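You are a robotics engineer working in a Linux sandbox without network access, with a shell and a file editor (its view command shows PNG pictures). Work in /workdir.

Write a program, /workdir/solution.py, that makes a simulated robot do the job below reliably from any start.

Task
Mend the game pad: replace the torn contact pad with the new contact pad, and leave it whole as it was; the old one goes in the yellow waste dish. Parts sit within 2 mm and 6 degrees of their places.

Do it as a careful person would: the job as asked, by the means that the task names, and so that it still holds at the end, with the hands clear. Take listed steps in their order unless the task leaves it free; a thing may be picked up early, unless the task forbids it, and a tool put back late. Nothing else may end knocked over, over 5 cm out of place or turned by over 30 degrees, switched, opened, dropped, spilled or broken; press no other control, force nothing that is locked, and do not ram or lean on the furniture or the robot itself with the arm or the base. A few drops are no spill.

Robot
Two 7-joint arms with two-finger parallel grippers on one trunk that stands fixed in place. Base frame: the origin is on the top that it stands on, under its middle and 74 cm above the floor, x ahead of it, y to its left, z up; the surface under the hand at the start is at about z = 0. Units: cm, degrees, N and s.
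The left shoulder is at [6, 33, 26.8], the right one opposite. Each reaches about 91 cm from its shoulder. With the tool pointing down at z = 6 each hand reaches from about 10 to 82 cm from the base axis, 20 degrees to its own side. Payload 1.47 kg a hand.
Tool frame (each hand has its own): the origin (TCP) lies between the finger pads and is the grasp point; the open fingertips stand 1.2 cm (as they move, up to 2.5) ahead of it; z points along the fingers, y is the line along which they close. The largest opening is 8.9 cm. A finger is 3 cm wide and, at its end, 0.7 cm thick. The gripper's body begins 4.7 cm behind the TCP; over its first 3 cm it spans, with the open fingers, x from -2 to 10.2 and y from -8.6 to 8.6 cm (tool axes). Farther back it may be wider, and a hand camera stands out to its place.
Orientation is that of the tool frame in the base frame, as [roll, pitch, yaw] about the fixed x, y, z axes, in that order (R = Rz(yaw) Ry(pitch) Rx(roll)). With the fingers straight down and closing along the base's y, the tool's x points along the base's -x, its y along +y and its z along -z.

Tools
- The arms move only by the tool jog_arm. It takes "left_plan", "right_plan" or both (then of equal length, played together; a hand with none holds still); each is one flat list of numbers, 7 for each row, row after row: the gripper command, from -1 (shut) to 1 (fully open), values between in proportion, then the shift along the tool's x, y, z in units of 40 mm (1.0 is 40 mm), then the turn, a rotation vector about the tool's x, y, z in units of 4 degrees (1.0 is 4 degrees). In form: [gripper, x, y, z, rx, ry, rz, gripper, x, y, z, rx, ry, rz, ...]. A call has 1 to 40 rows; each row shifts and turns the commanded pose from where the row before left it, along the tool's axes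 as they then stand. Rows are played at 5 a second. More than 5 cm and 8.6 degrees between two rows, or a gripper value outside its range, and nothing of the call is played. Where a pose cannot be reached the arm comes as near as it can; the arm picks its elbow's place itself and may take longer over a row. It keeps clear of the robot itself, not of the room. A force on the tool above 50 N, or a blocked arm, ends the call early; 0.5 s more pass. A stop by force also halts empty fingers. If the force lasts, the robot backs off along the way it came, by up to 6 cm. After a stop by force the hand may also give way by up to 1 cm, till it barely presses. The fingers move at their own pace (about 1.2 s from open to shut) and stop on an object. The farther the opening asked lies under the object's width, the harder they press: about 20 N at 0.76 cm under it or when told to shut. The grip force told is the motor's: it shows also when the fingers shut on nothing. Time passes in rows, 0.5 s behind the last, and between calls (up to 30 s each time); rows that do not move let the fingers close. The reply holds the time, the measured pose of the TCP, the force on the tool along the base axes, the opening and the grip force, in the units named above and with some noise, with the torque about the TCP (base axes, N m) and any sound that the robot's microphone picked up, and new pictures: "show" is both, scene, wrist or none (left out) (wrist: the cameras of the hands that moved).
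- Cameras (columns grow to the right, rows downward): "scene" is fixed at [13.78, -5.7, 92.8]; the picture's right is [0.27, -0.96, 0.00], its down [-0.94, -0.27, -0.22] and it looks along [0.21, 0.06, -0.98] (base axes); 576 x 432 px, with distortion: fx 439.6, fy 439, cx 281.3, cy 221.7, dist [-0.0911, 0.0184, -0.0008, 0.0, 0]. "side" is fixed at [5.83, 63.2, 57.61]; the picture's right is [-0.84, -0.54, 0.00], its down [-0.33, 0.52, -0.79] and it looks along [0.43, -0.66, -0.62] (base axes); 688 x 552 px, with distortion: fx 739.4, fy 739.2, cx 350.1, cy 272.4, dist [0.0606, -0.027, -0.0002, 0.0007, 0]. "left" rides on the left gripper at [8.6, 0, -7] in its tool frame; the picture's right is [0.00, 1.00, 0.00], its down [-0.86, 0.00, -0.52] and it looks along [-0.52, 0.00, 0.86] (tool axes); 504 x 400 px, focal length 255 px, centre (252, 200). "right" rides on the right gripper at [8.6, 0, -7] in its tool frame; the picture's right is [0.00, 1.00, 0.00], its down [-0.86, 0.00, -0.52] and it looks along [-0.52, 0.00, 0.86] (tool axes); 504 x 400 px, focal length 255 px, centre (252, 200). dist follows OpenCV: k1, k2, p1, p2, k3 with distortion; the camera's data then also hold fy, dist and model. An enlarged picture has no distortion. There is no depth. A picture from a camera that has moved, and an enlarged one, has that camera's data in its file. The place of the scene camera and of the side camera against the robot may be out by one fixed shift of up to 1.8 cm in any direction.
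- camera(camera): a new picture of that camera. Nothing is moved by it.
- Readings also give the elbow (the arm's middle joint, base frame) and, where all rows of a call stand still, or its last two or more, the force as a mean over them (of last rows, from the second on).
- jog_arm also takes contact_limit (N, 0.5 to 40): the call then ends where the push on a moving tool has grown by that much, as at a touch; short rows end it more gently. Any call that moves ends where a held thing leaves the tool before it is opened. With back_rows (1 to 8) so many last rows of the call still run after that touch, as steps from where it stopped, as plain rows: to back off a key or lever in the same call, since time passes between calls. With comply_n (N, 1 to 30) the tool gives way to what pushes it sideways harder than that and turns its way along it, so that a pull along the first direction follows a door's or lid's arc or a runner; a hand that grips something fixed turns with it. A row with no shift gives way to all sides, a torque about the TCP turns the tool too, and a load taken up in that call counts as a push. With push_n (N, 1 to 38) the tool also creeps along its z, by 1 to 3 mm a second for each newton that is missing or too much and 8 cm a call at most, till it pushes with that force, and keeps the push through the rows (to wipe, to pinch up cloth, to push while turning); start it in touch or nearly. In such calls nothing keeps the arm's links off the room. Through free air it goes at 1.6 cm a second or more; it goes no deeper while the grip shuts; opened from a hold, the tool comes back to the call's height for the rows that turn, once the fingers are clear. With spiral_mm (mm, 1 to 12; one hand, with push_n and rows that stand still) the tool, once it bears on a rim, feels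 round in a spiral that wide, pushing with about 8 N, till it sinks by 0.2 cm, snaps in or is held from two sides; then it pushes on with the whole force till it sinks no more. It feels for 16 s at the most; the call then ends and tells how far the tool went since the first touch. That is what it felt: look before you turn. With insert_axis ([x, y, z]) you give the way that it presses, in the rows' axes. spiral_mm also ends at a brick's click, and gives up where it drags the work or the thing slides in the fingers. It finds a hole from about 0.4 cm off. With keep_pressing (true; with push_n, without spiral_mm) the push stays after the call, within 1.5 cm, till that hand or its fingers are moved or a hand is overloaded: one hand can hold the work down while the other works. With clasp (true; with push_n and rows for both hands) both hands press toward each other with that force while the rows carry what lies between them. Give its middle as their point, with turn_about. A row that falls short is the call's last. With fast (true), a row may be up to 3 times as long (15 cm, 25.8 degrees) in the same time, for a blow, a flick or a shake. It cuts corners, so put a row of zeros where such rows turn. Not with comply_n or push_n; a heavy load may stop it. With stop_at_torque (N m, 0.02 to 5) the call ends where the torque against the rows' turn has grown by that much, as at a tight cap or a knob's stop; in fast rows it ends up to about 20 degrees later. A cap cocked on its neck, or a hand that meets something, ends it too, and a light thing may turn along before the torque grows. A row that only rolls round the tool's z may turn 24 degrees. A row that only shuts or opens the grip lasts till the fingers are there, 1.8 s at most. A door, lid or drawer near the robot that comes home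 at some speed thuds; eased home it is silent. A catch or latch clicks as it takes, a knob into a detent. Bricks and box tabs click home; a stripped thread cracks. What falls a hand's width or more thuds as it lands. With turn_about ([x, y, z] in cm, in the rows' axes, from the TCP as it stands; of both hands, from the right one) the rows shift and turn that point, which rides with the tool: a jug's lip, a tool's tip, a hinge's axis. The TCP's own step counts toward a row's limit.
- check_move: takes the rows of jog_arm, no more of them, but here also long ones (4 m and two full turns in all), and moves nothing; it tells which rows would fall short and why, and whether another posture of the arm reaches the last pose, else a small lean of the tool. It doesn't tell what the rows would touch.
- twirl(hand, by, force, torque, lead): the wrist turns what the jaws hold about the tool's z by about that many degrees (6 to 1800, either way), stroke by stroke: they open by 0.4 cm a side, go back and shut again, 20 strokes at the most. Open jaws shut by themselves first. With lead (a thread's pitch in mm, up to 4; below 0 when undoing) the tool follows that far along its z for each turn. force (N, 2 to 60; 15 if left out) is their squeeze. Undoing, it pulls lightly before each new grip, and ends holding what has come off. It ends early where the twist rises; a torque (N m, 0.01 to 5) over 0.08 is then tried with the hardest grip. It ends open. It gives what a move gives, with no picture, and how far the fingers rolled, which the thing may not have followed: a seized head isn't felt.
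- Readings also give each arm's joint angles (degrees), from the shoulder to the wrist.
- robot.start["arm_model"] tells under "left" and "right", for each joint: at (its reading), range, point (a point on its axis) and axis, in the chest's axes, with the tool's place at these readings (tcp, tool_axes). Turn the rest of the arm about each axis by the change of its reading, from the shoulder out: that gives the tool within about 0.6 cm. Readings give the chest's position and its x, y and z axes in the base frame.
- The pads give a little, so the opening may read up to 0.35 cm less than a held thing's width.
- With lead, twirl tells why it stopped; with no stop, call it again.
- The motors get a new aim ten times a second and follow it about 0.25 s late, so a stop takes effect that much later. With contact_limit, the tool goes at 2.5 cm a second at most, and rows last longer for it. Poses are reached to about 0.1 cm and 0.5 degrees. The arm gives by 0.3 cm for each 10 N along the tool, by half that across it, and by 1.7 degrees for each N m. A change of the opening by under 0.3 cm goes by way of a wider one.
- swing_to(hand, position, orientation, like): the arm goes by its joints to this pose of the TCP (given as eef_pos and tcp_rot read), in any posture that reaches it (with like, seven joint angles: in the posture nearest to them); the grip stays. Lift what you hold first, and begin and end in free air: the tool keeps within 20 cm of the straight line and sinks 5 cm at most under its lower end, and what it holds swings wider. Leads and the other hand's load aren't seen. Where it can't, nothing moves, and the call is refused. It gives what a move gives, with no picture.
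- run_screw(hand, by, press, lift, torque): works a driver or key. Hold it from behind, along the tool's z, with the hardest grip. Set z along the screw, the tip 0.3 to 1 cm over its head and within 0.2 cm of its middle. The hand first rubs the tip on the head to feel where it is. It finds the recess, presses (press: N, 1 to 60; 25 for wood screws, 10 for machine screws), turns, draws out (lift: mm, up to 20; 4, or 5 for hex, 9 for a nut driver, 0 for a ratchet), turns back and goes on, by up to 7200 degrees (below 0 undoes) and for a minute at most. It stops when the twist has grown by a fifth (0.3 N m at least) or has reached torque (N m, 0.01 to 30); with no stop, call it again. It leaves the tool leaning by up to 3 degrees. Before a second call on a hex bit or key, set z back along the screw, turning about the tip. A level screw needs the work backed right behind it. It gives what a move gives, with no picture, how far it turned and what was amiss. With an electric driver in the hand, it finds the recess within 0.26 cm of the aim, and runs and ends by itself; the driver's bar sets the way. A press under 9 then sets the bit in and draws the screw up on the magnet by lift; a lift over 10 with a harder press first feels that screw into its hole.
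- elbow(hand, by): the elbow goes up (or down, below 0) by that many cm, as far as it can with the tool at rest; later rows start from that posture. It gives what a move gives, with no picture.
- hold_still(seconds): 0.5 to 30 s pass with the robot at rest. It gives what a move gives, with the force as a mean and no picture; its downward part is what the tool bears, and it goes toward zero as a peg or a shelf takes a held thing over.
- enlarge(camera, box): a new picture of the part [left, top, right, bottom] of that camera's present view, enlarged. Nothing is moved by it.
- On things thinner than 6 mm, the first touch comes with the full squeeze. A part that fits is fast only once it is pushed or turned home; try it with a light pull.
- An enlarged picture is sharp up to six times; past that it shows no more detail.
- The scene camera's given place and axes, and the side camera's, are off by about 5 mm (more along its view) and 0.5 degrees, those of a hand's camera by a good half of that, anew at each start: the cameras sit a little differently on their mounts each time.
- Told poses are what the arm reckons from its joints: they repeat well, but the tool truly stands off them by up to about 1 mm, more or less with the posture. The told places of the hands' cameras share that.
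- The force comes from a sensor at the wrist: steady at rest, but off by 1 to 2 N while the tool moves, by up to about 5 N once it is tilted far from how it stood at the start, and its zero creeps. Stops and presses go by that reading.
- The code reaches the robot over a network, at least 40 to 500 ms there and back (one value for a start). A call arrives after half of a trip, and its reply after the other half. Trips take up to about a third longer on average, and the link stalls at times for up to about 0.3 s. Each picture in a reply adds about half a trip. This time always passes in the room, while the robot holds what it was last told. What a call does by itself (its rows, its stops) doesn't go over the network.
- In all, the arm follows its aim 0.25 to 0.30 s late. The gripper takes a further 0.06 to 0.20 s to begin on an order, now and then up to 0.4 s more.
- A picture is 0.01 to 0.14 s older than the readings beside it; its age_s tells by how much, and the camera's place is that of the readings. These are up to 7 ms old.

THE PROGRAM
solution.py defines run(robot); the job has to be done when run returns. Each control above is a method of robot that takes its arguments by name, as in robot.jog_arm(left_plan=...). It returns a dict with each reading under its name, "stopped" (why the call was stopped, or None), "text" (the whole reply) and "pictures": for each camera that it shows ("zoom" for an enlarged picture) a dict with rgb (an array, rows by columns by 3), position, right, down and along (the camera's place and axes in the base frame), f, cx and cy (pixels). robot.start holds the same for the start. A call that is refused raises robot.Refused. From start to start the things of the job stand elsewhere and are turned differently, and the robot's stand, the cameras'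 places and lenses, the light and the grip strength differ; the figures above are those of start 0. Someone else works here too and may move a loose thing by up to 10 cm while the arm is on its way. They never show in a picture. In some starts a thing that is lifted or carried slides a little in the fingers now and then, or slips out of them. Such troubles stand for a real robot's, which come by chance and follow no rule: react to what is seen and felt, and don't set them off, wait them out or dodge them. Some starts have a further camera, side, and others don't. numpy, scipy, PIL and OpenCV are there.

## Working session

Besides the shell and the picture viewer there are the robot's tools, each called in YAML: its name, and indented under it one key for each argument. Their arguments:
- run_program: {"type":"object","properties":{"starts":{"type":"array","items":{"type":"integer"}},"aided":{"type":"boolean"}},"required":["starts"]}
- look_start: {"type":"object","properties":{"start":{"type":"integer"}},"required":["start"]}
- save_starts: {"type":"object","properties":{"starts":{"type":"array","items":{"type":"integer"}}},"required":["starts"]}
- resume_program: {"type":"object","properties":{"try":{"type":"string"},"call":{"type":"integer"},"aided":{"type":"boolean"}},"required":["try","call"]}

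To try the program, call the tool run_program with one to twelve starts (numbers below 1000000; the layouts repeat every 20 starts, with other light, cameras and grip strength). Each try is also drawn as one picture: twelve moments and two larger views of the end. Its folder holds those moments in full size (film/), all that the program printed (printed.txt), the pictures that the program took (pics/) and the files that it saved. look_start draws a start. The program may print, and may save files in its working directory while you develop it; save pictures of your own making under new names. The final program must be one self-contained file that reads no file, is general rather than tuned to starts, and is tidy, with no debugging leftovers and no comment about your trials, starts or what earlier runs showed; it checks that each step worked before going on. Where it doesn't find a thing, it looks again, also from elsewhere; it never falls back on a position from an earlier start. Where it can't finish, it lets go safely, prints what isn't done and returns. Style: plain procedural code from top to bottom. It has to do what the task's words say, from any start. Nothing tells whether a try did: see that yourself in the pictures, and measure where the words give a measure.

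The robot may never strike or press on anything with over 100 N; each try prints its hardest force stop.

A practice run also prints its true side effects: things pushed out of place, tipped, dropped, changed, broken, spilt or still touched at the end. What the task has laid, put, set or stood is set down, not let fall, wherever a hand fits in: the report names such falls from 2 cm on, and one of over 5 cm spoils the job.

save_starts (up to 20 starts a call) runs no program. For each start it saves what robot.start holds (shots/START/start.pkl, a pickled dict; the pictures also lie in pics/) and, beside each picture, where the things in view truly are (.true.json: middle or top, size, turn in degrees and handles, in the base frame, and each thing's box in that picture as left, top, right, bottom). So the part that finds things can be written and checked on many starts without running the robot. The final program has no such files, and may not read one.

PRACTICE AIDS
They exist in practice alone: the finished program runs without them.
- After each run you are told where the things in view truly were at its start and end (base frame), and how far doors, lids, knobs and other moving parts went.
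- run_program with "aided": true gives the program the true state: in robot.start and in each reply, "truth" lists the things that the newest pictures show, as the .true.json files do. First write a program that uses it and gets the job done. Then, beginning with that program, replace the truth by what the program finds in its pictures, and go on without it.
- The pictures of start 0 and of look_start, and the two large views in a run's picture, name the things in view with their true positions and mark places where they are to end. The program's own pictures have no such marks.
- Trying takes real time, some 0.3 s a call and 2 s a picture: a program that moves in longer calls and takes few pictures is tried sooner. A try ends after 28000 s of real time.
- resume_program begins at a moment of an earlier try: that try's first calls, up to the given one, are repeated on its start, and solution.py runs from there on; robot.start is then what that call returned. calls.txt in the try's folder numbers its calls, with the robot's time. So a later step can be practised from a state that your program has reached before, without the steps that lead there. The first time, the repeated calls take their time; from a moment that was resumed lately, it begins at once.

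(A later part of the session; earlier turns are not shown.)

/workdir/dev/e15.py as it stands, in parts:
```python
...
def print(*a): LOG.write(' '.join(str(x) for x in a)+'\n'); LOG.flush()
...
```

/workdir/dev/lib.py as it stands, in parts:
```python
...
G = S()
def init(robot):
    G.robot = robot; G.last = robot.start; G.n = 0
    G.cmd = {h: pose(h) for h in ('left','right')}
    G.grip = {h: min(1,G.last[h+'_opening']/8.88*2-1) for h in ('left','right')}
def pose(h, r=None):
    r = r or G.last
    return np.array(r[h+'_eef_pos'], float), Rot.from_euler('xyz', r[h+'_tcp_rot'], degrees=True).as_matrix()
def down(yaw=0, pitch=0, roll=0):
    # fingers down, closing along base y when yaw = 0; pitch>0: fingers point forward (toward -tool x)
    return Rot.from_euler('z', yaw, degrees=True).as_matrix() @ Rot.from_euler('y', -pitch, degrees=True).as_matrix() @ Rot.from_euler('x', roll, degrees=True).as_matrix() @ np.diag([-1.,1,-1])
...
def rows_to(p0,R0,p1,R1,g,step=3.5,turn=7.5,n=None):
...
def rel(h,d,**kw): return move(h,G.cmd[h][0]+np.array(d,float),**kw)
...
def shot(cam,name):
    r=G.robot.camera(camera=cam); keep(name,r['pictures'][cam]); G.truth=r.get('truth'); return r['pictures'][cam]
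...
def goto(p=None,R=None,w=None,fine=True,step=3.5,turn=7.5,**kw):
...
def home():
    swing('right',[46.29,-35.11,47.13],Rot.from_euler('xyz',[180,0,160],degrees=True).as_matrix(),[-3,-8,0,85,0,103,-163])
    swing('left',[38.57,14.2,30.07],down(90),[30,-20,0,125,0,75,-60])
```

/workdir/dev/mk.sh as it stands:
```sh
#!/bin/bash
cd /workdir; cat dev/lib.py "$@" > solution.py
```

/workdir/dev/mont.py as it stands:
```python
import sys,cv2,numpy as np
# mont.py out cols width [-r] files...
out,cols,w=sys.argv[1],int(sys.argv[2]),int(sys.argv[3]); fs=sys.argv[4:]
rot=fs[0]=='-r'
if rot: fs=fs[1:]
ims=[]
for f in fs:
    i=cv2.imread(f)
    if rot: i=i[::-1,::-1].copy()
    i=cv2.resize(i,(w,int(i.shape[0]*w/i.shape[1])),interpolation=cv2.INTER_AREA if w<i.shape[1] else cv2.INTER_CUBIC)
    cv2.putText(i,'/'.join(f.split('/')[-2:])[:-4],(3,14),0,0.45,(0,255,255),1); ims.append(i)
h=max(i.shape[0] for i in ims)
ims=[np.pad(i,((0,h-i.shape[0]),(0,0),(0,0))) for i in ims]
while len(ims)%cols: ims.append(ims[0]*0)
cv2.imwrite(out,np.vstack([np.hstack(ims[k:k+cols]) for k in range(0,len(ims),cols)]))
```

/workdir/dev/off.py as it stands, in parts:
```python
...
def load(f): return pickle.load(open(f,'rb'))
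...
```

View /workdir/pics/m.png

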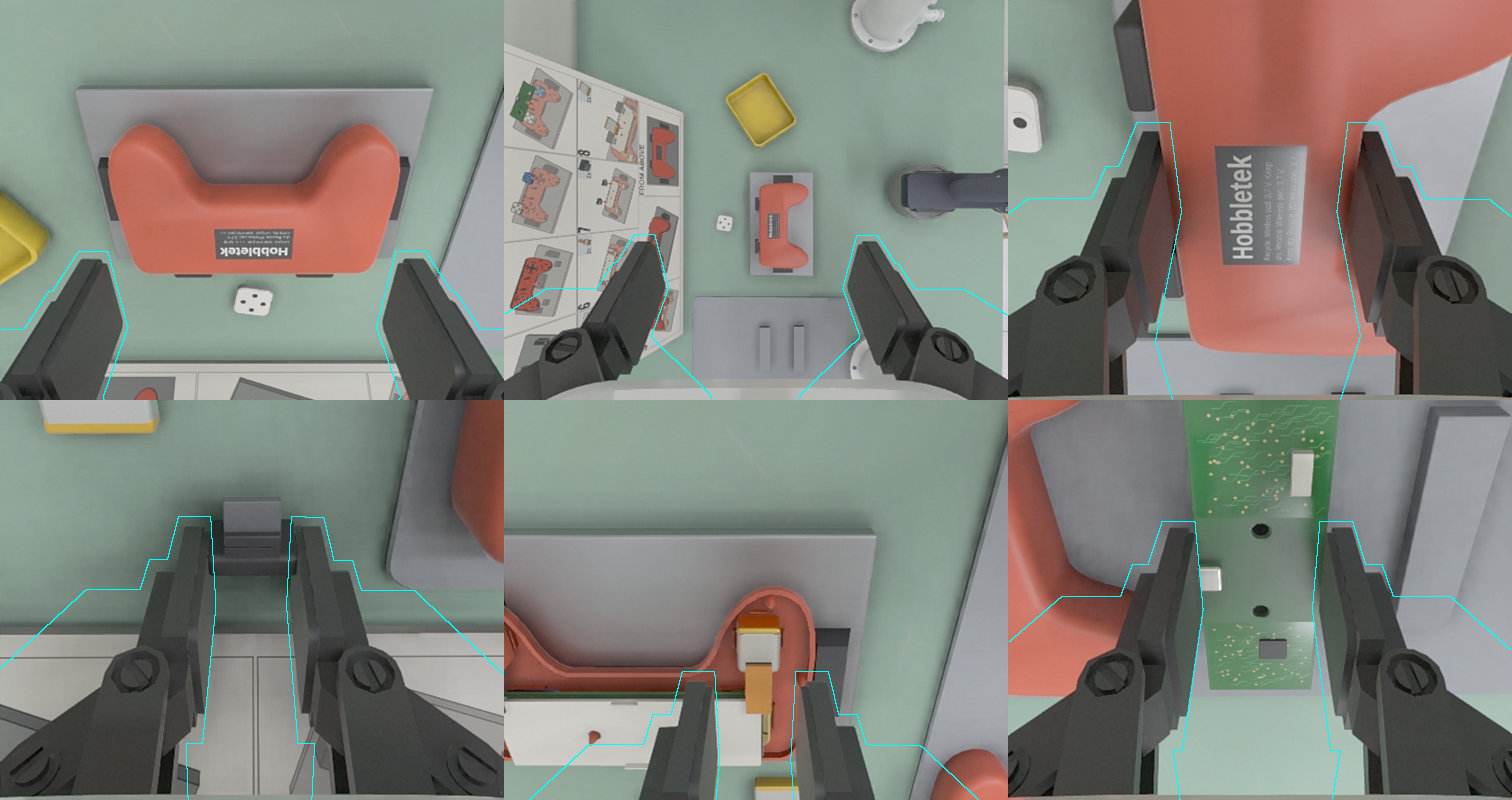

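```bash
cd /workdir; python - <<'EOF'
import pickle,json,glob
st=pickle.load(open('/workdir/shots/0/start.pkl','rb'))
print(st['arm_model']['left']['range'])
print(st.keys())
for x in json.load(open(glob.glob('/workdir/shots/0/pics/*scene.true.json')[0]))['things']: print({k:v for k,v in x.items() if k!='box'})
for k in range(20):
    T={}
    for f in glob.glob('/workdir/shots/%d/pics/*.true.json'%k):
        for x in json.load(open(f))['things']: T[x['name']]=x
    st=pickle.load(open('/workdir/shots/%d/start.pkl'%k,'rb'))
    g=lambda n:(T[n]['centre'][:2],T[n].get('yaw')) if n in T else None
    print(k,g('game pad rear shell'),g('new contact pad'),g('waste dish'),st['left_eef_pos'],st['left_tcp_rot'][2],st['right_eef_pos'],[n for n in T if not any(w in n for w in('game pad','new contact','waste','mat','shoulder'))])
EOF
python dev/mont.py pics/m.png 4 504 runs/013_start{0,1,2,3,4,5,6,7,8,9,10,11}/survey.png
```

```text
[[-175.0, 175.0], [-116.0, 118.0], [-175.0, 175.0], [-3.0, 181.0], [-175.0, 175.0], [-95.0, 178.0], [-175.0, 175.0]]
dict_keys(['stopped', 'text', 'time_s', 'left_eef_pos', 'left_tcp_rot', 'left_ft_force', 'left_torque', 'left_opening', 'left_grasp_force', 'left_joint angles', 'left_elbow', 'right_eef_pos', 'right_tcp_rot', 'right_ft_force', 'right_torque', 'right_opening', 'right_grasp_force', 'right_joint angles', 'right_elbow', 'chest position', 'chest axes', 'pictures', 'arm_model'])
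{'name': 'new contact pad', 'centre': [50.4, -9.7, 0.3], 'size': [2.8, 2.8, 0.6], 'yaw': -86.0, 'tilt': 0, 'foot_top_z': [0.0, 0.6]}
{'name': 'game pad front shell', 'centre': [35.2, 6.0, 2.9], 'size': [15.0, 8.7, 2.4], 'yaw': -90.0, 'tilt': 0, 'foot_top_z': [1.8, 4.1]}
{'name': 'shoulder key', 'centre': [39.1, 9.8, 3.1], 'size': [2.4, 2.3, 1.8], 'yaw': -90.0, 'tilt': 0, 'foot_top_z': [2.2, 4.0]}
{'name': 'shoulder key', 'centre': [39.1, 2.2, 3.1], 'size': [2.4, 2.3, 1.8], 'yaw': -90.0, 'tilt': 0, 'foot_top_z': [2.2, 4.0]}
{'name': 'game pad rear shell', 'centre': [35.2, 6.0, 3.7], 'size': [15.0, 8.7, 2.1], 'yaw': -90.0, 'tilt': 0, 'foot_top_z': [2.6, 4.7]}
{'name': 'yellow waste dish', 'top': [30.5, -11.3, 0.4], 'size': [10.0, 8.0], 'yaw': 22.0}
{'name': 'waste dish', 'centre': [30.5, -11.3, 1.2], 'size': [11.0, 9.0, 2.4], 'yaw': 22.0, 'tilt': 0, 'foot_top_z': [0.0, 2.4]}
{'name': 'game pad leaflet', 'centre': [63.6, 6.0, 13.3], 'size': [42.0, 19.3, 26.5], 'yaw': -90.0, 'tilt': 0, 'foot_top_z': [0.0, 26.5]}
{'name': 'parts mat', 'centre': [37.2, 29.5, 0.6], 'size': [19.0, 30.0, 1.2], 'yaw': -90.0, 'tilt': 0, 'foot_top_z': [0.0, 1.2]}
0 ([35.2, 6.0], -90.0) ([50.4, -9.7], -86.0) ([30.5, -11.3], 22.0) [36.07, 15.25, 31.53] -180.0 [43.33, -16.31, 24.76] []
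1 ([25.2, 6.0], -90.0) ([38.7, -6.0], 156.0) ([22.9, -12.7], -26.0) [39.31, 24.48, 27.94] -180.0 [38.09, -8.99, 34.28] []
2 ([25.2, 6.0], -90.0) ([38.5, 0.3], 86.0) ([23.0, -10.9], -161.0) [38.87, 25.15, 32.82] -180.0 [43.08, -16.8, 25.81] []
3 ([35.1, 11.0], -90.0) ([16.3, -5.3], -12.0) ([31.4, -6.4], -170.0) [40.34, 22.73, 26.65] -179.9 [45.57, -8.11, 24.58] []
4 ([25.1, 11.0], -90.0) ([38.5, -4.4], -9.0) ([23.0, -6.1], -2.0) [42.35, 32.48, 25.61] -180.0 [39.02, -3.31, 32.09] []
5 ([25.1, 11.0], -90.0) ([34.4, -3.0], 31.0) ([27.8, -13.9], 139.0) [37.18, 27.61, 33.36] 180.0 [44.66, -11.98, 28.32] []
6 ([35.2, 6.0], -90.0) ([45.7, -14.5], -103.0) ([34.8, -13.6], 83.0) [39.95, 23.24, 33.6] 180.0 [35.67, -16.27, 32.47] []
7 ([30.2, 1.0], -90.0) ([44.5, -16.1], 135.0) ([26.7, -15.8], -149.0) [36.77, 13.37, 34.86] -179.9 [40.26, -22.95, 29.63] []
8 ([30.1, 11.0], -90.0) ([34.5, -4.9], 127.0) ([26.7, -18.0], -90.0) [45.53, 27.8, 26.76] 179.9 [38.67, -5.81, 33.13] []
9 ([30.2, 6.0], -90.0) ([26.8, -17.3], 91.0) ([39.7, -16.1], -61.0) [41.15, 21.2, 32.64] 180.0 [37.0, -12.74, 32.04] []
10 ([25.2, 6.0], -90.0) ([36.0, 6.0], 80.0) ([29.2, -15.0], -56.0) [34.53, 18.47, 34.8] -180.0 [45.1, -10.4, 26.02] []
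11 ([25.2, 6.0], -90.0) ([35.2, 1.8], 164.0) ([22.9, -14.8], 121.0) [34.03, 19.36, 34.97] 180.0 [38.06, -9.22, 31.25] []
12 ([25.2, 6.0], -90.0) ([11.1, 0.6], -13.0) ([25.9, -12.1], 70.0) [39.94, 23.32, 30.94] -180.0 [38.39, -7.79, 34.89] []
13 ([30.1, 11.0], -90.0) ([29.7, -6.9], -118.0) ([26.7, -18.0], -90.0) [33.99, 19.38, 34.1] 180.0 [45.83, -6.51, 24.63] []
14 ([35.2, 11.0], -90.0) ([44.1, -7.6], -135.0) ([31.7, -18.0], -90.0) [40.35, 22.66, 28.44] -179.9 [38.69, -6.29, 29.25] []
15 ([25.2, 6.0], -90.0) ([33.0, -7.8], -70.0) ([21.6, -12.3], 52.0) [43.65, 24.7, 29.36] -180.0 [43.83, -14.91, 25.76] []
16 ([35.2, 6.0], -90.0) ([22.6, 3.9], -156.0) ([43.2, -18.0], 45.0) [36.41, 14.37, 34.59] -179.7 [43.29, -16.42, 26.12] []
17 ([35.1, 11.0], -90.0) ([48.7, 6.1], 118.0) ([33.7, -7.6], -171.0) [38.44, 25.8, 35.22] 179.9 [37.54, -11.18, 29.75] []
18 ([25.2, 6.0], -90.0) ([38.9, -8.7], 106.0) ([22.6, -14.5], -168.0) [41.53, 20.42, 28.85] 180.0 [36.63, -13.84, 34.95] []
19 ([35.1, 11.0], -90.0) ([47.7, 13.1], 93.0) ([33.7, -9.8], 8.0) [46.03, 38.6, 31.19] 179.9 [45.54, -8.24, 25.55] []
```

View /workdir/pics/m.png

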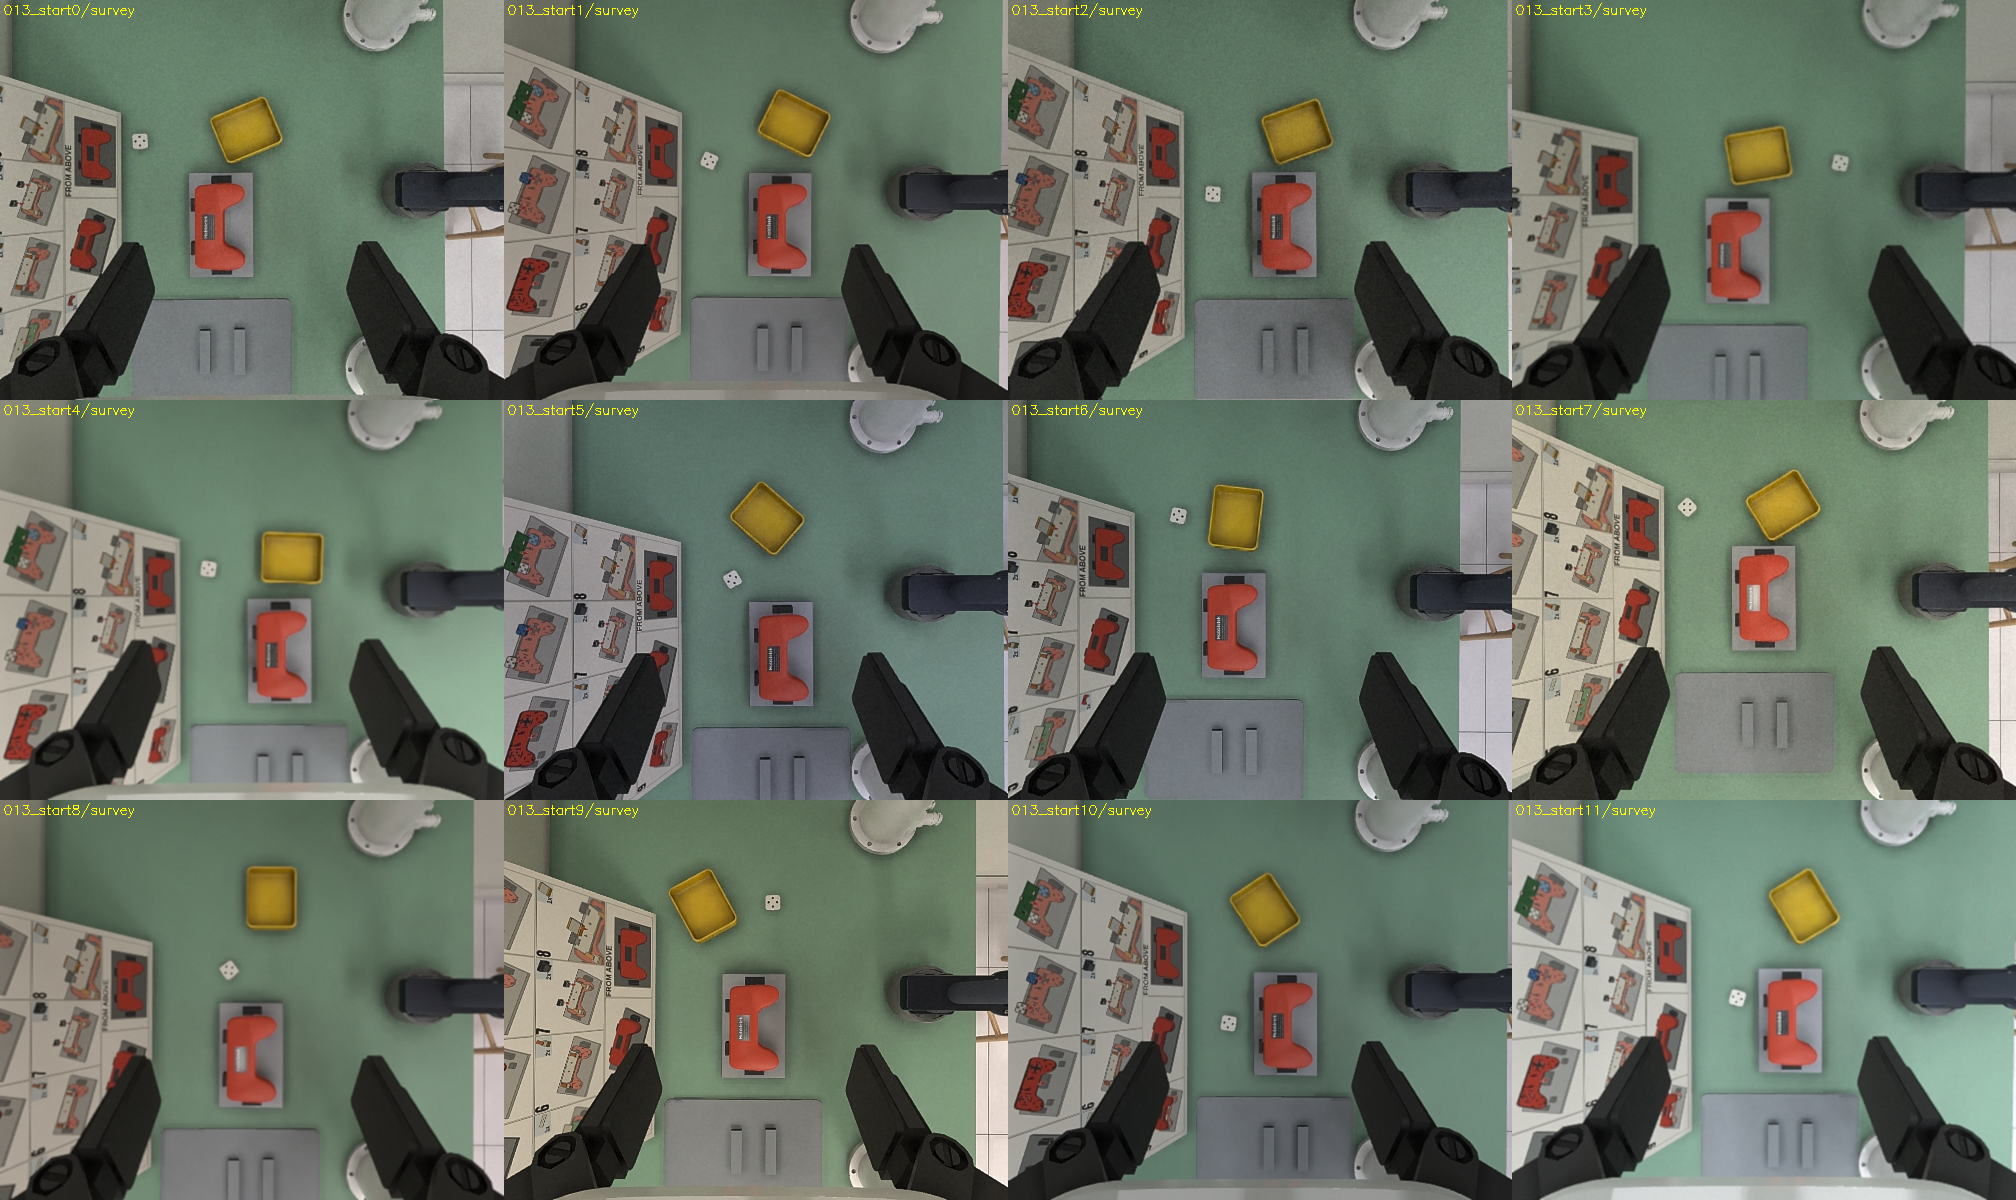

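```bash
cd /workdir; grep -h SLIDE runs/013_start*/printed.txt | head; cat > dev/e16.py <<'EOF'
LOG=open('log.txt','w')
def print(*a): LOG.write(' '.join(str(x) for x in a)+'\n'); LOG.flush()
def run(robot):
    init(robot); home()
    goto([27,6,10],down(90),quiet=True)
    def chk(p,yaw):
        p0,R0=pose('left'); rows=[]
        n=8; P=[(p0+(np.array(p)-p0)*i/n,down(90+(yaw-90)*i/n)) for i in range(n+1)]
        for a,b in zip(P,P[1:]): rows+=rows_to(*a,*b,1,n=1)
        r=robot.check_move(left_plan=[float(x) for q in rows for x in q])
        print(p,yaw,{k:v for k,v in r.items() if k not in ('pictures',)})
    chk([11.1,.6,2.7],167); chk([11.1,.6,2.7],77); chk([11.1,.6,2.7],-13);  chk([16,-5,2.7],0); chk([15,11,3],0); chk([22,34,3],90); chk([25,34,3],90); chk([18,20,3],90); chk([18,20,3],0);chk([18,20,3],180); chk([36,30,3],-20); chk([36,10,3],300)
    goto([30,33,10],down(90),quiet=True)
    rel('left',[-14,0,0]); print(G.last['text']); rel('left',[14,0,0]); print(G.last['text'])
    shot('side','side') if 'side' in robot.start['pictures'] else None
EOF
dev/mk.sh dev/e16.py
```

```text
   CARRY board [ 6.79 -1.13  1.94  4.3   8.  ] t=8.8 SLIDE
   CARRY motL [0.07 0.01 0.27 0.2  2.  ] t=7.1 SLIDE
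   CARRY frame [-0.15 -0.03  1.55  0.1   0.  ] t=6.1 SLIDE
```

run_program:
  starts: [12]
  aided: true

```text
start 12: the program ran to its end; ended at 21 s after 20 calls; force stops 0; side effects: none; picture: runs/017_start12/film.png
truly, at the start (base frame, cm): new contact pad middle [11.1, 0.6, 0.3], turned -13.0 degrees; game pad front shell middle [25.2, 6.0, 2.9], turned -90.0 degrees; shoulder key middle [29.1, 9.8, 3.1], turned -90.0 degrees; shoulder key middle [29.1, 2.2, 3.1], turned -90.0 degrees; game pad rear shell middle [25.2, 6.0, 3.7], turned -90.0 degrees; yellow waste dish top [25.9, -12.1, 0.4], turned 70.0 degrees; game pad leaflet middle [53.6, 6.0, 13.3], turned -90.0 degrees; parts mat middle [27.2, 29.5, 0.6], turned -90.0 degrees; waste dish middle [25.9, -12.1, 1.2], turned 70.0 degrees
truly, at the end (base frame, cm): new contact pad middle [11.1, 0.6, 0.3], turned -13.0 degrees; game pad front shell middle [25.2, 6.0, 2.9], turned -90.0 degrees; shoulder key middle [29.1, 9.8, 3.1], turned -90.0 degrees; shoulder key middle [29.1, 2.2, 3.1], turned -90.0 degrees; game pad rear shell middle [25.2, 6.0, 3.7], turned -90.0 degrees; yellow waste dish top [25.9, -12.1, 0.4], turned 70.0 degrees; parts mat middle [27.2, 29.5, 0.6], turned -90.0 degrees; game pad leaflet middle [53.6, 6.0, 13.3], turned -90.0 degrees
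```

```bash
cd /workdir; cat runs/017_start12/log.txt | cut -c1-700
```

```text
t=2.6 p=[46.34, -35.06, 47.07] r=[-179.9, 0.2, 159.9] F=[0.3, -0.2, -0.4] o=8.88 g=0.1   [-2.1, -8.1, -0.6, 85.2, -0.2, 102.7, -162.7] [7.08, -33.13, 56.59]
t=5.4 p=[38.56, 14.21, 30.07] r=[-180.0, -0.1, -90.1] F=[0.1, 0.0, 0.0] o=8.88 g=0.1   [29.9, -20.0, 0.0, 125.0, 0.1, 75.0, -60.2] [1.6, 35.51, 56.1]
[11.1, 0.6, 2.7] 167 {'stopped': None, 'text': 'every row is in reach', 'every row is in reach': '', 'truth': [{'name': 'new contact pad', 'centre': [11.1, 0.6, 0.3], 'size': [2.8, 2.8, 0.6], 'yaw': -13.0, 'tilt': 0, 'foot_top_z': [0.0, 0.6]}, {'name': 'game pad front shell', 'centre': [25.2, 6.0, 2.9], 'size': [15.0, 8.7, 2.4], 'yaw': -90.0, 'tilt': 0, 'foot_top_z': [1.8, 4.1]}, {'name': 'shoulder key', 'centre': [29.1, 9.8, 3.1], 'size': [2.4, 2.3, 1.8], 'yaw': -90.0, 'tilt': 0, 'foot_top_z': [2.2, 4.0]}, {'name': 'shoulder key', 'centre': [29.1, 2.2, 3.1], 'size': [2.4, 2.3, 1.8], 'yaw': -90.0, 'tilt': 0, 'foot_top_z': [2.2, 4.0]}, {'name': 'game pad rear shell', 'centre': [25.2, 6.0, 3.7
[11.1, 0.6, 2.7] 77 {'stopped': None, 'text': 'every row is in reach', 'every row is in reach': '', 'truth': [{'name': 'new contact pad', 'centre': [11.1, 0.6, 0.3], 'size': [2.8, 2.8, 0.6], 'yaw': -13.0, 'tilt': 0, 'foot_top_z': [0.0, 0.6]}, {'name': 'game pad front shell', 'centre': [25.2, 6.0, 2.9], 'size': [15.0, 8.7, 2.4], 'yaw': -90.0, 'tilt': 0, 'foot_top_z': [1.8, 4.1]}, {'name': 'shoulder key', 'centre': [29.1, 9.8, 3.1], 'size': [2.4, 2.3, 1.8], 'yaw': -90.0, 'tilt': 0, 'foot_top_z': [2.2, 4.0]}, {'name': 'shoulder key', 'centre': [29.1, 2.2, 3.1], 'size': [2.4, 2.3, 1.8], 'yaw': -90.0, 'tilt': 0, 'foot_top_z': [2.2, 4.0]}, {'name': 'game pad rear shell', 'centre': [25.2, 6.0, 3.7]
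[11.1, 0.6, 2.7] -13 {'stopped': None, 'text': "left hand would fall short: row 8 (row 8: the arm would meet the robot's body; short by 1.3 cm and 7.0 degrees; no clear posture reaches the last pose from here; it does with the tool turned by [-15.0, 3.0, 0.0] degrees about the base axes)", 'left hand would fall short': "row 8 (row 8: the arm would meet the robot's body; short by 1.3 cm and 7.0 degrees; no clear posture reaches the last pose from here; it does with the tool turned by [-15.0, 3.0, 0.0] degrees about the base axes)", 'truth': [{'name': 'new contact pad', 'centre': [11.1, 0.6, 0.3], 'size': [2.8, 2.8, 0.6], 'yaw': -13.0, 'tilt': 0, 'foot_top_z': [0.0, 0.6]}, {'name': 'game pad f
[16, -5, 2.7] 0 {'stopped': None, 'text': 'every row is in reach', 'every row is in reach': '', 'truth': [{'name': 'new contact pad', 'centre': [11.1, 0.6, 0.3], 'size': [2.8, 2.8, 0.6], 'yaw': -13.0, 'tilt': 0, 'foot_top_z': [0.0, 0.6]}, {'name': 'game pad front shell', 'centre': [25.2, 6.0, 2.9], 'size': [15.0, 8.7, 2.4], 'yaw': -90.0, 'tilt': 0, 'foot_top_z': [1.8, 4.1]}, {'name': 'shoulder key', 'centre': [29.1, 9.8, 3.1], 'size': [2.4, 2.3, 1.8], 'yaw': -90.0, 'tilt': 0, 'foot_top_z': [2.2, 4.0]}, {'name': 'shoulder key', 'centre': [29.1, 2.2, 3.1], 'size': [2.4, 2.3, 1.8], 'yaw': -90.0, 'tilt': 0, 'foot_top_z': [2.2, 4.0]}, {'name': 'game pad rear shell', 'centre': [25.2, 6.0, 3.7], 's
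[15, 11, 3] 0 {'stopped': None, 'text': 'every row is in reach', 'every row is in reach': '', 'truth': [{'name': 'new contact pad', 'centre': [11.1, 0.6, 0.3], 'size': [2.8, 2.8, 0.6], 'yaw': -13.0, 'tilt': 0, 'foot_top_z': [0.0, 0.6]}, {'name': 'game pad front shell', 'centre': [25.2, 6.0, 2.9], 'size': [15.0, 8.7, 2.4], 'yaw': -90.0, 'tilt': 0, 'foot_top_z': [1.8, 4.1]}, {'name': 'shoulder key', 'centre': [29.1, 9.8, 3.1], 'size': [2.4, 2.3, 1.8], 'yaw': -90.0, 'tilt': 0, 'foot_top_z': [2.2, 4.0]}, {'name': 'shoulder key', 'centre': [29.1, 2.2, 3.1], 'size': [2.4, 2.3, 1.8], 'yaw': -90.0, 'tilt': 0, 'foot_top_z': [2.2, 4.0]}, {'name': 'game pad rear shell', 'centre': [25.2, 6.0, 3.7], 'siz
[22, 34, 3] 90 {'stopped': None, 'text': "left hand would fall short: row 7, 8 (row 7: the arm would meet the robot's body; short by 3.7 cm and 0.0 degrees; no clear posture reaches the last pose from here; it does with the tool turned by [-11.0, 11.0, 0.0] degrees about the base axes)", 'left hand would fall short': "row 7, 8 (row 7: the arm would meet the robot's body; short by 3.7 cm and 0.0 degrees; no clear posture reaches the last pose from here; it does with the tool turned by [-11.0, 11.0, 0.0] degrees about the base axes)", 'truth': [{'name': 'new contact pad', 'centre': [11.1, 0.6, 0.3], 'size': [2.8, 2.8, 0.6], 'yaw': -13.0, 'tilt': 0, 'foot_top_z': [0.0, 0.6]}, {'name': 'game pad
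[25, 34, 3] 90 {'stopped': None, 'text': 'every row is in reach', 'every row is in reach': '', 'truth': [{'name': 'new contact pad', 'centre': [11.1, 0.6, 0.3], 'size': [2.8, 2.8, 0.6], 'yaw': -13.0, 'tilt': 0, 'foot_top_z': [0.0, 0.6]}, {'name': 'game pad front shell', 'centre': [25.2, 6.0, 2.9], 'size': [15.0, 8.7, 2.4], 'yaw': -90.0, 'tilt': 0, 'foot_top_z': [1.8, 4.1]}, {'name': 'shoulder key', 'centre': [29.1, 9.8, 3.1], 'size': [2.4, 2.3, 1.8], 'yaw': -90.0, 'tilt': 0, 'foot_top_z': [2.2, 4.0]}, {'name': 'shoulder key', 'centre': [29.1, 2.2, 3.1], 'size': [2.4, 2.3, 1.8], 'yaw': -90.0, 'tilt': 0, 'foot_top_z': [2.2, 4.0]}, {'name': 'game pad rear shell', 'centre': [25.2, 6.0, 3.7], 'si
[18, 20, 3] 90 {'stopped': None, 'text': "left hand would fall short: row 8 (row 8: the arm would meet the robot's body; short by 1.1 cm and 0.0 degrees; another posture of the arm reaches the last pose)", 'left hand would fall short': "row 8 (row 8: the arm would meet the robot's body; short by 1.1 cm and 0.0 degrees; another posture of the arm reaches the last pose)", 'truth': [{'name': 'new contact pad', 'centre': [11.1, 0.6, 0.3], 'size': [2.8, 2.8, 0.6], 'yaw': -13.0, 'tilt': 0, 'foot_top_z': [0.0, 0.6]}, {'name': 'game pad front shell', 'centre': [25.2, 6.0, 2.9], 'size': [15.0, 8.7, 2.4], 'yaw': -90.0, 'tilt': 0, 'foot_top_z': [1.8, 4.1]}, {'name': 'shoulder key', 'centre': [29.1, 9.8
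[18, 20, 3] 0 {'stopped': None, 'text': "left hand would fall short: row 8 (row 8: the arm would meet the robot's body; short by 0.5 cm and 2.0 degrees; another posture of the arm reaches the last pose)", 'left hand would fall short': "row 8 (row 8: the arm would meet the robot's body; short by 0.5 cm and 2.0 degrees; another posture of the arm reaches the last pose)", 'truth': [{'name': 'new contact pad', 'centre': [11.1, 0.6, 0.3], 'size': [2.8, 2.8, 0.6], 'yaw': -13.0, 'tilt': 0, 'foot_top_z': [0.0, 0.6]}, {'name': 'game pad front shell', 'centre': [25.2, 6.0, 2.9], 'size': [15.0, 8.7, 2.4], 'yaw': -90.0, 'tilt': 0, 'foot_top_z': [1.8, 4.1]}, {'name': 'shoulder key', 'centre': [29.1, 9.8,
[18, 20, 3] 180 {'stopped': None, 'text': 'every row is in reach', 'every row is in reach': '', 'truth': [{'name': 'new contact pad', 'centre': [11.1, 0.6, 0.3], 'size': [2.8, 2.8, 0.6], 'yaw': -13.0, 'tilt': 0, 'foot_top_z': [0.0, 0.6]}, {'name': 'game pad front shell', 'centre': [25.2, 6.0, 2.9], 'size': [15.0, 8.7, 2.4], 'yaw': -90.0, 'tilt': 0, 'foot_top_z': [1.8, 4.1]}, {'name': 'shoulder key', 'centre': [29.1, 9.8, 3.1], 'size': [2.4, 2.3, 1.8], 'yaw': -90.0, 'tilt': 0, 'foot_top_z': [2.2, 4.0]}, {'name': 'shoulder key', 'centre': [29.1, 2.2, 3.1], 'size': [2.4, 2.3, 1.8], 'yaw': -90.0, 'tilt': 0, 'foot_top_z': [2.2, 4.0]}, {'name': 'game pad rear shell', 'centre': [25.2, 6.0, 3.7], 's
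[36, 30, 3] -20 {'stopped': None, 'text': 'every row is in reach', 'every row is in reach': '', 'truth': [{'name': 'new contact pad', 'centre': [11.1, 0.6, 0.3], 'size': [2.8, 2.8, 0.6], 'yaw': -13.0, 'tilt': 0, 'foot_top_z': [0.0, 0.6]}, {'name': 'game pad front shell', 'centre': [25.2, 6.0, 2.9], 'size': [15.0, 8.7, 2.4], 'yaw': -90.0, 'tilt': 0, 'foot_top_z': [1.8, 4.1]}, {'name': 'shoulder key', 'centre': [29.1, 9.8, 3.1], 'size': [2.4, 2.3, 1.8], 'yaw': -90.0, 'tilt': 0, 'foot_top_z': [2.2, 4.0]}, {'name': 'shoulder key', 'centre': [29.1, 2.2, 3.1], 'size': [2.4, 2.3, 1.8], 'yaw': -90.0, 'tilt': 0, 'foot_top_z': [2.2, 4.0]}, {'name': 'game pad rear shell', 'centre': [25.2, 6.0, 3.7], 's
[36, 10, 3] 300 {'stopped': None, 'text': 'every row is in reach', 'every row is in reach': '', 'truth': [{'name': 'new contact pad', 'centre': [11.1, 0.6, 0.3], 'size': [2.8, 2.8, 0.6], 'yaw': -13.0, 'tilt': 0, 'foot_top_z': [0.0, 0.6]}, {'name': 'game pad front shell', 'centre': [25.2, 6.0, 2.9], 'size': [15.0, 8.7, 2.4], 'yaw': -90.0, 'tilt': 0, 'foot_top_z': [1.8, 4.1]}, {'name': 'shoulder key', 'centre': [29.1, 9.8, 3.1], 'size': [2.4, 2.3, 1.8], 'yaw': -90.0, 'tilt': 0, 'foot_top_z': [2.2, 4.0]}, {'name': 'shoulder key', 'centre': [29.1, 2.2, 3.1], 'size': [2.4, 2.3, 1.8], 'yaw': -90.0, 'tilt': 0, 'foot_top_z': [2.2, 4.0]}, {'name': 'game pad rear shell', 'centre': [25.2, 6.0, 3.7], 's
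t=18.0 p=[22.02, 32.93, 9.96] r=[-179.6, -0.1, -90.0] F=[-0.4, -0.5, -0.3] o=8.88 g=0.1  
time_s: 18.0
left_eef_pos: [22.02, 32.93, 9.96]
left_tcp_rot: [-179.6, -0.1, -90.0]
left_ft_force: [-0.4, -0.5, -0.3]
left_torque: [0.06, -0.04, 0.0]
left_opening: 8.88
left_grasp_force: 0.1
left_joint angles: [36.0, -89.0, -50.1, 181.2, -50.2, 87.9, -53.1]
left_elbow: [-15.29, 53.39, 30.73]
left hand out of reach, approached as far as the arm can: row 3 (row 3: the arm would meet the robot's body; short by 2.5 cm and 0.0 degrees)
right_eef_pos: [46.34, -35.0, 47.13]
right_tcp_rot: [-179.9, 0.2, 159.9]
right_ft_force: [-0.2, -0.2, -0.5]
right_torque: [0.02, -0.02, 0.0]
right_opening: 8.88
right_grasp_force: 0.1
right_joint angles: [-2.1, -8.1, -0.6, 85.1, -0.2, 102.8, -162.6]
right_elbow: [7.08, -33.13, 56.59]
left joints allow a turn about the tool's z of: [60.0, -220.0]
chest position: [-0.01, -0.02, 26.8]
chest axes: [[1.0, -0.0001, 0.0], [0.0001, 1.0, 0.0], [0.0, 0.0, 1.0]]
t=19.8 p=[36.04, 32.96, 10.01] r=[-179.9, -0.1, -90.0] F=[-0.2, -0.2, 0.0] o=8.88 g=0.1  
time_s: 19.8
left_eef_pos: [36.04, 32.96, 10.01]
left_tcp_rot: [-179.9, -0.1, -90.0]
left_ft_force: [-0.2, -0.2, 0.0]
left_torque: [0.02, -0.03, -0.01]
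left_opening: 8.88
left_grasp_force: 0.1
left_joint angles: [70.1, -58.5, -71.3, 155.7, -60.1, 68.6, -44.7]
left_elbow: [2.5, 57.4, 43.51]
right_eef_pos: [46.34, -35.02, 47.13]
right_tcp_rot: [-179.9, 0.2, 159.9]
right_ft_force: [0.1, -0.2, -0.3]
right_torque: [0.02, 0.03, 0.0]
right_opening: 8.88
right_grasp_force: 0.0
right_joint angles: [-2.1, -8.1, -0.6, 85.1, -0.2, 102.8, -162.6]
right_elbow: [7.08, -33.13, 56.59]
left joints allow a turn about the tool's z of: [140.0, -260.0]
chest position: [0.0, -0.02, 26.8]
chest axes: [[1.0, -0.0002, 0.0], [0.0002, 1.0, 0.0], [0.0, 0.0, 1.0]]
```

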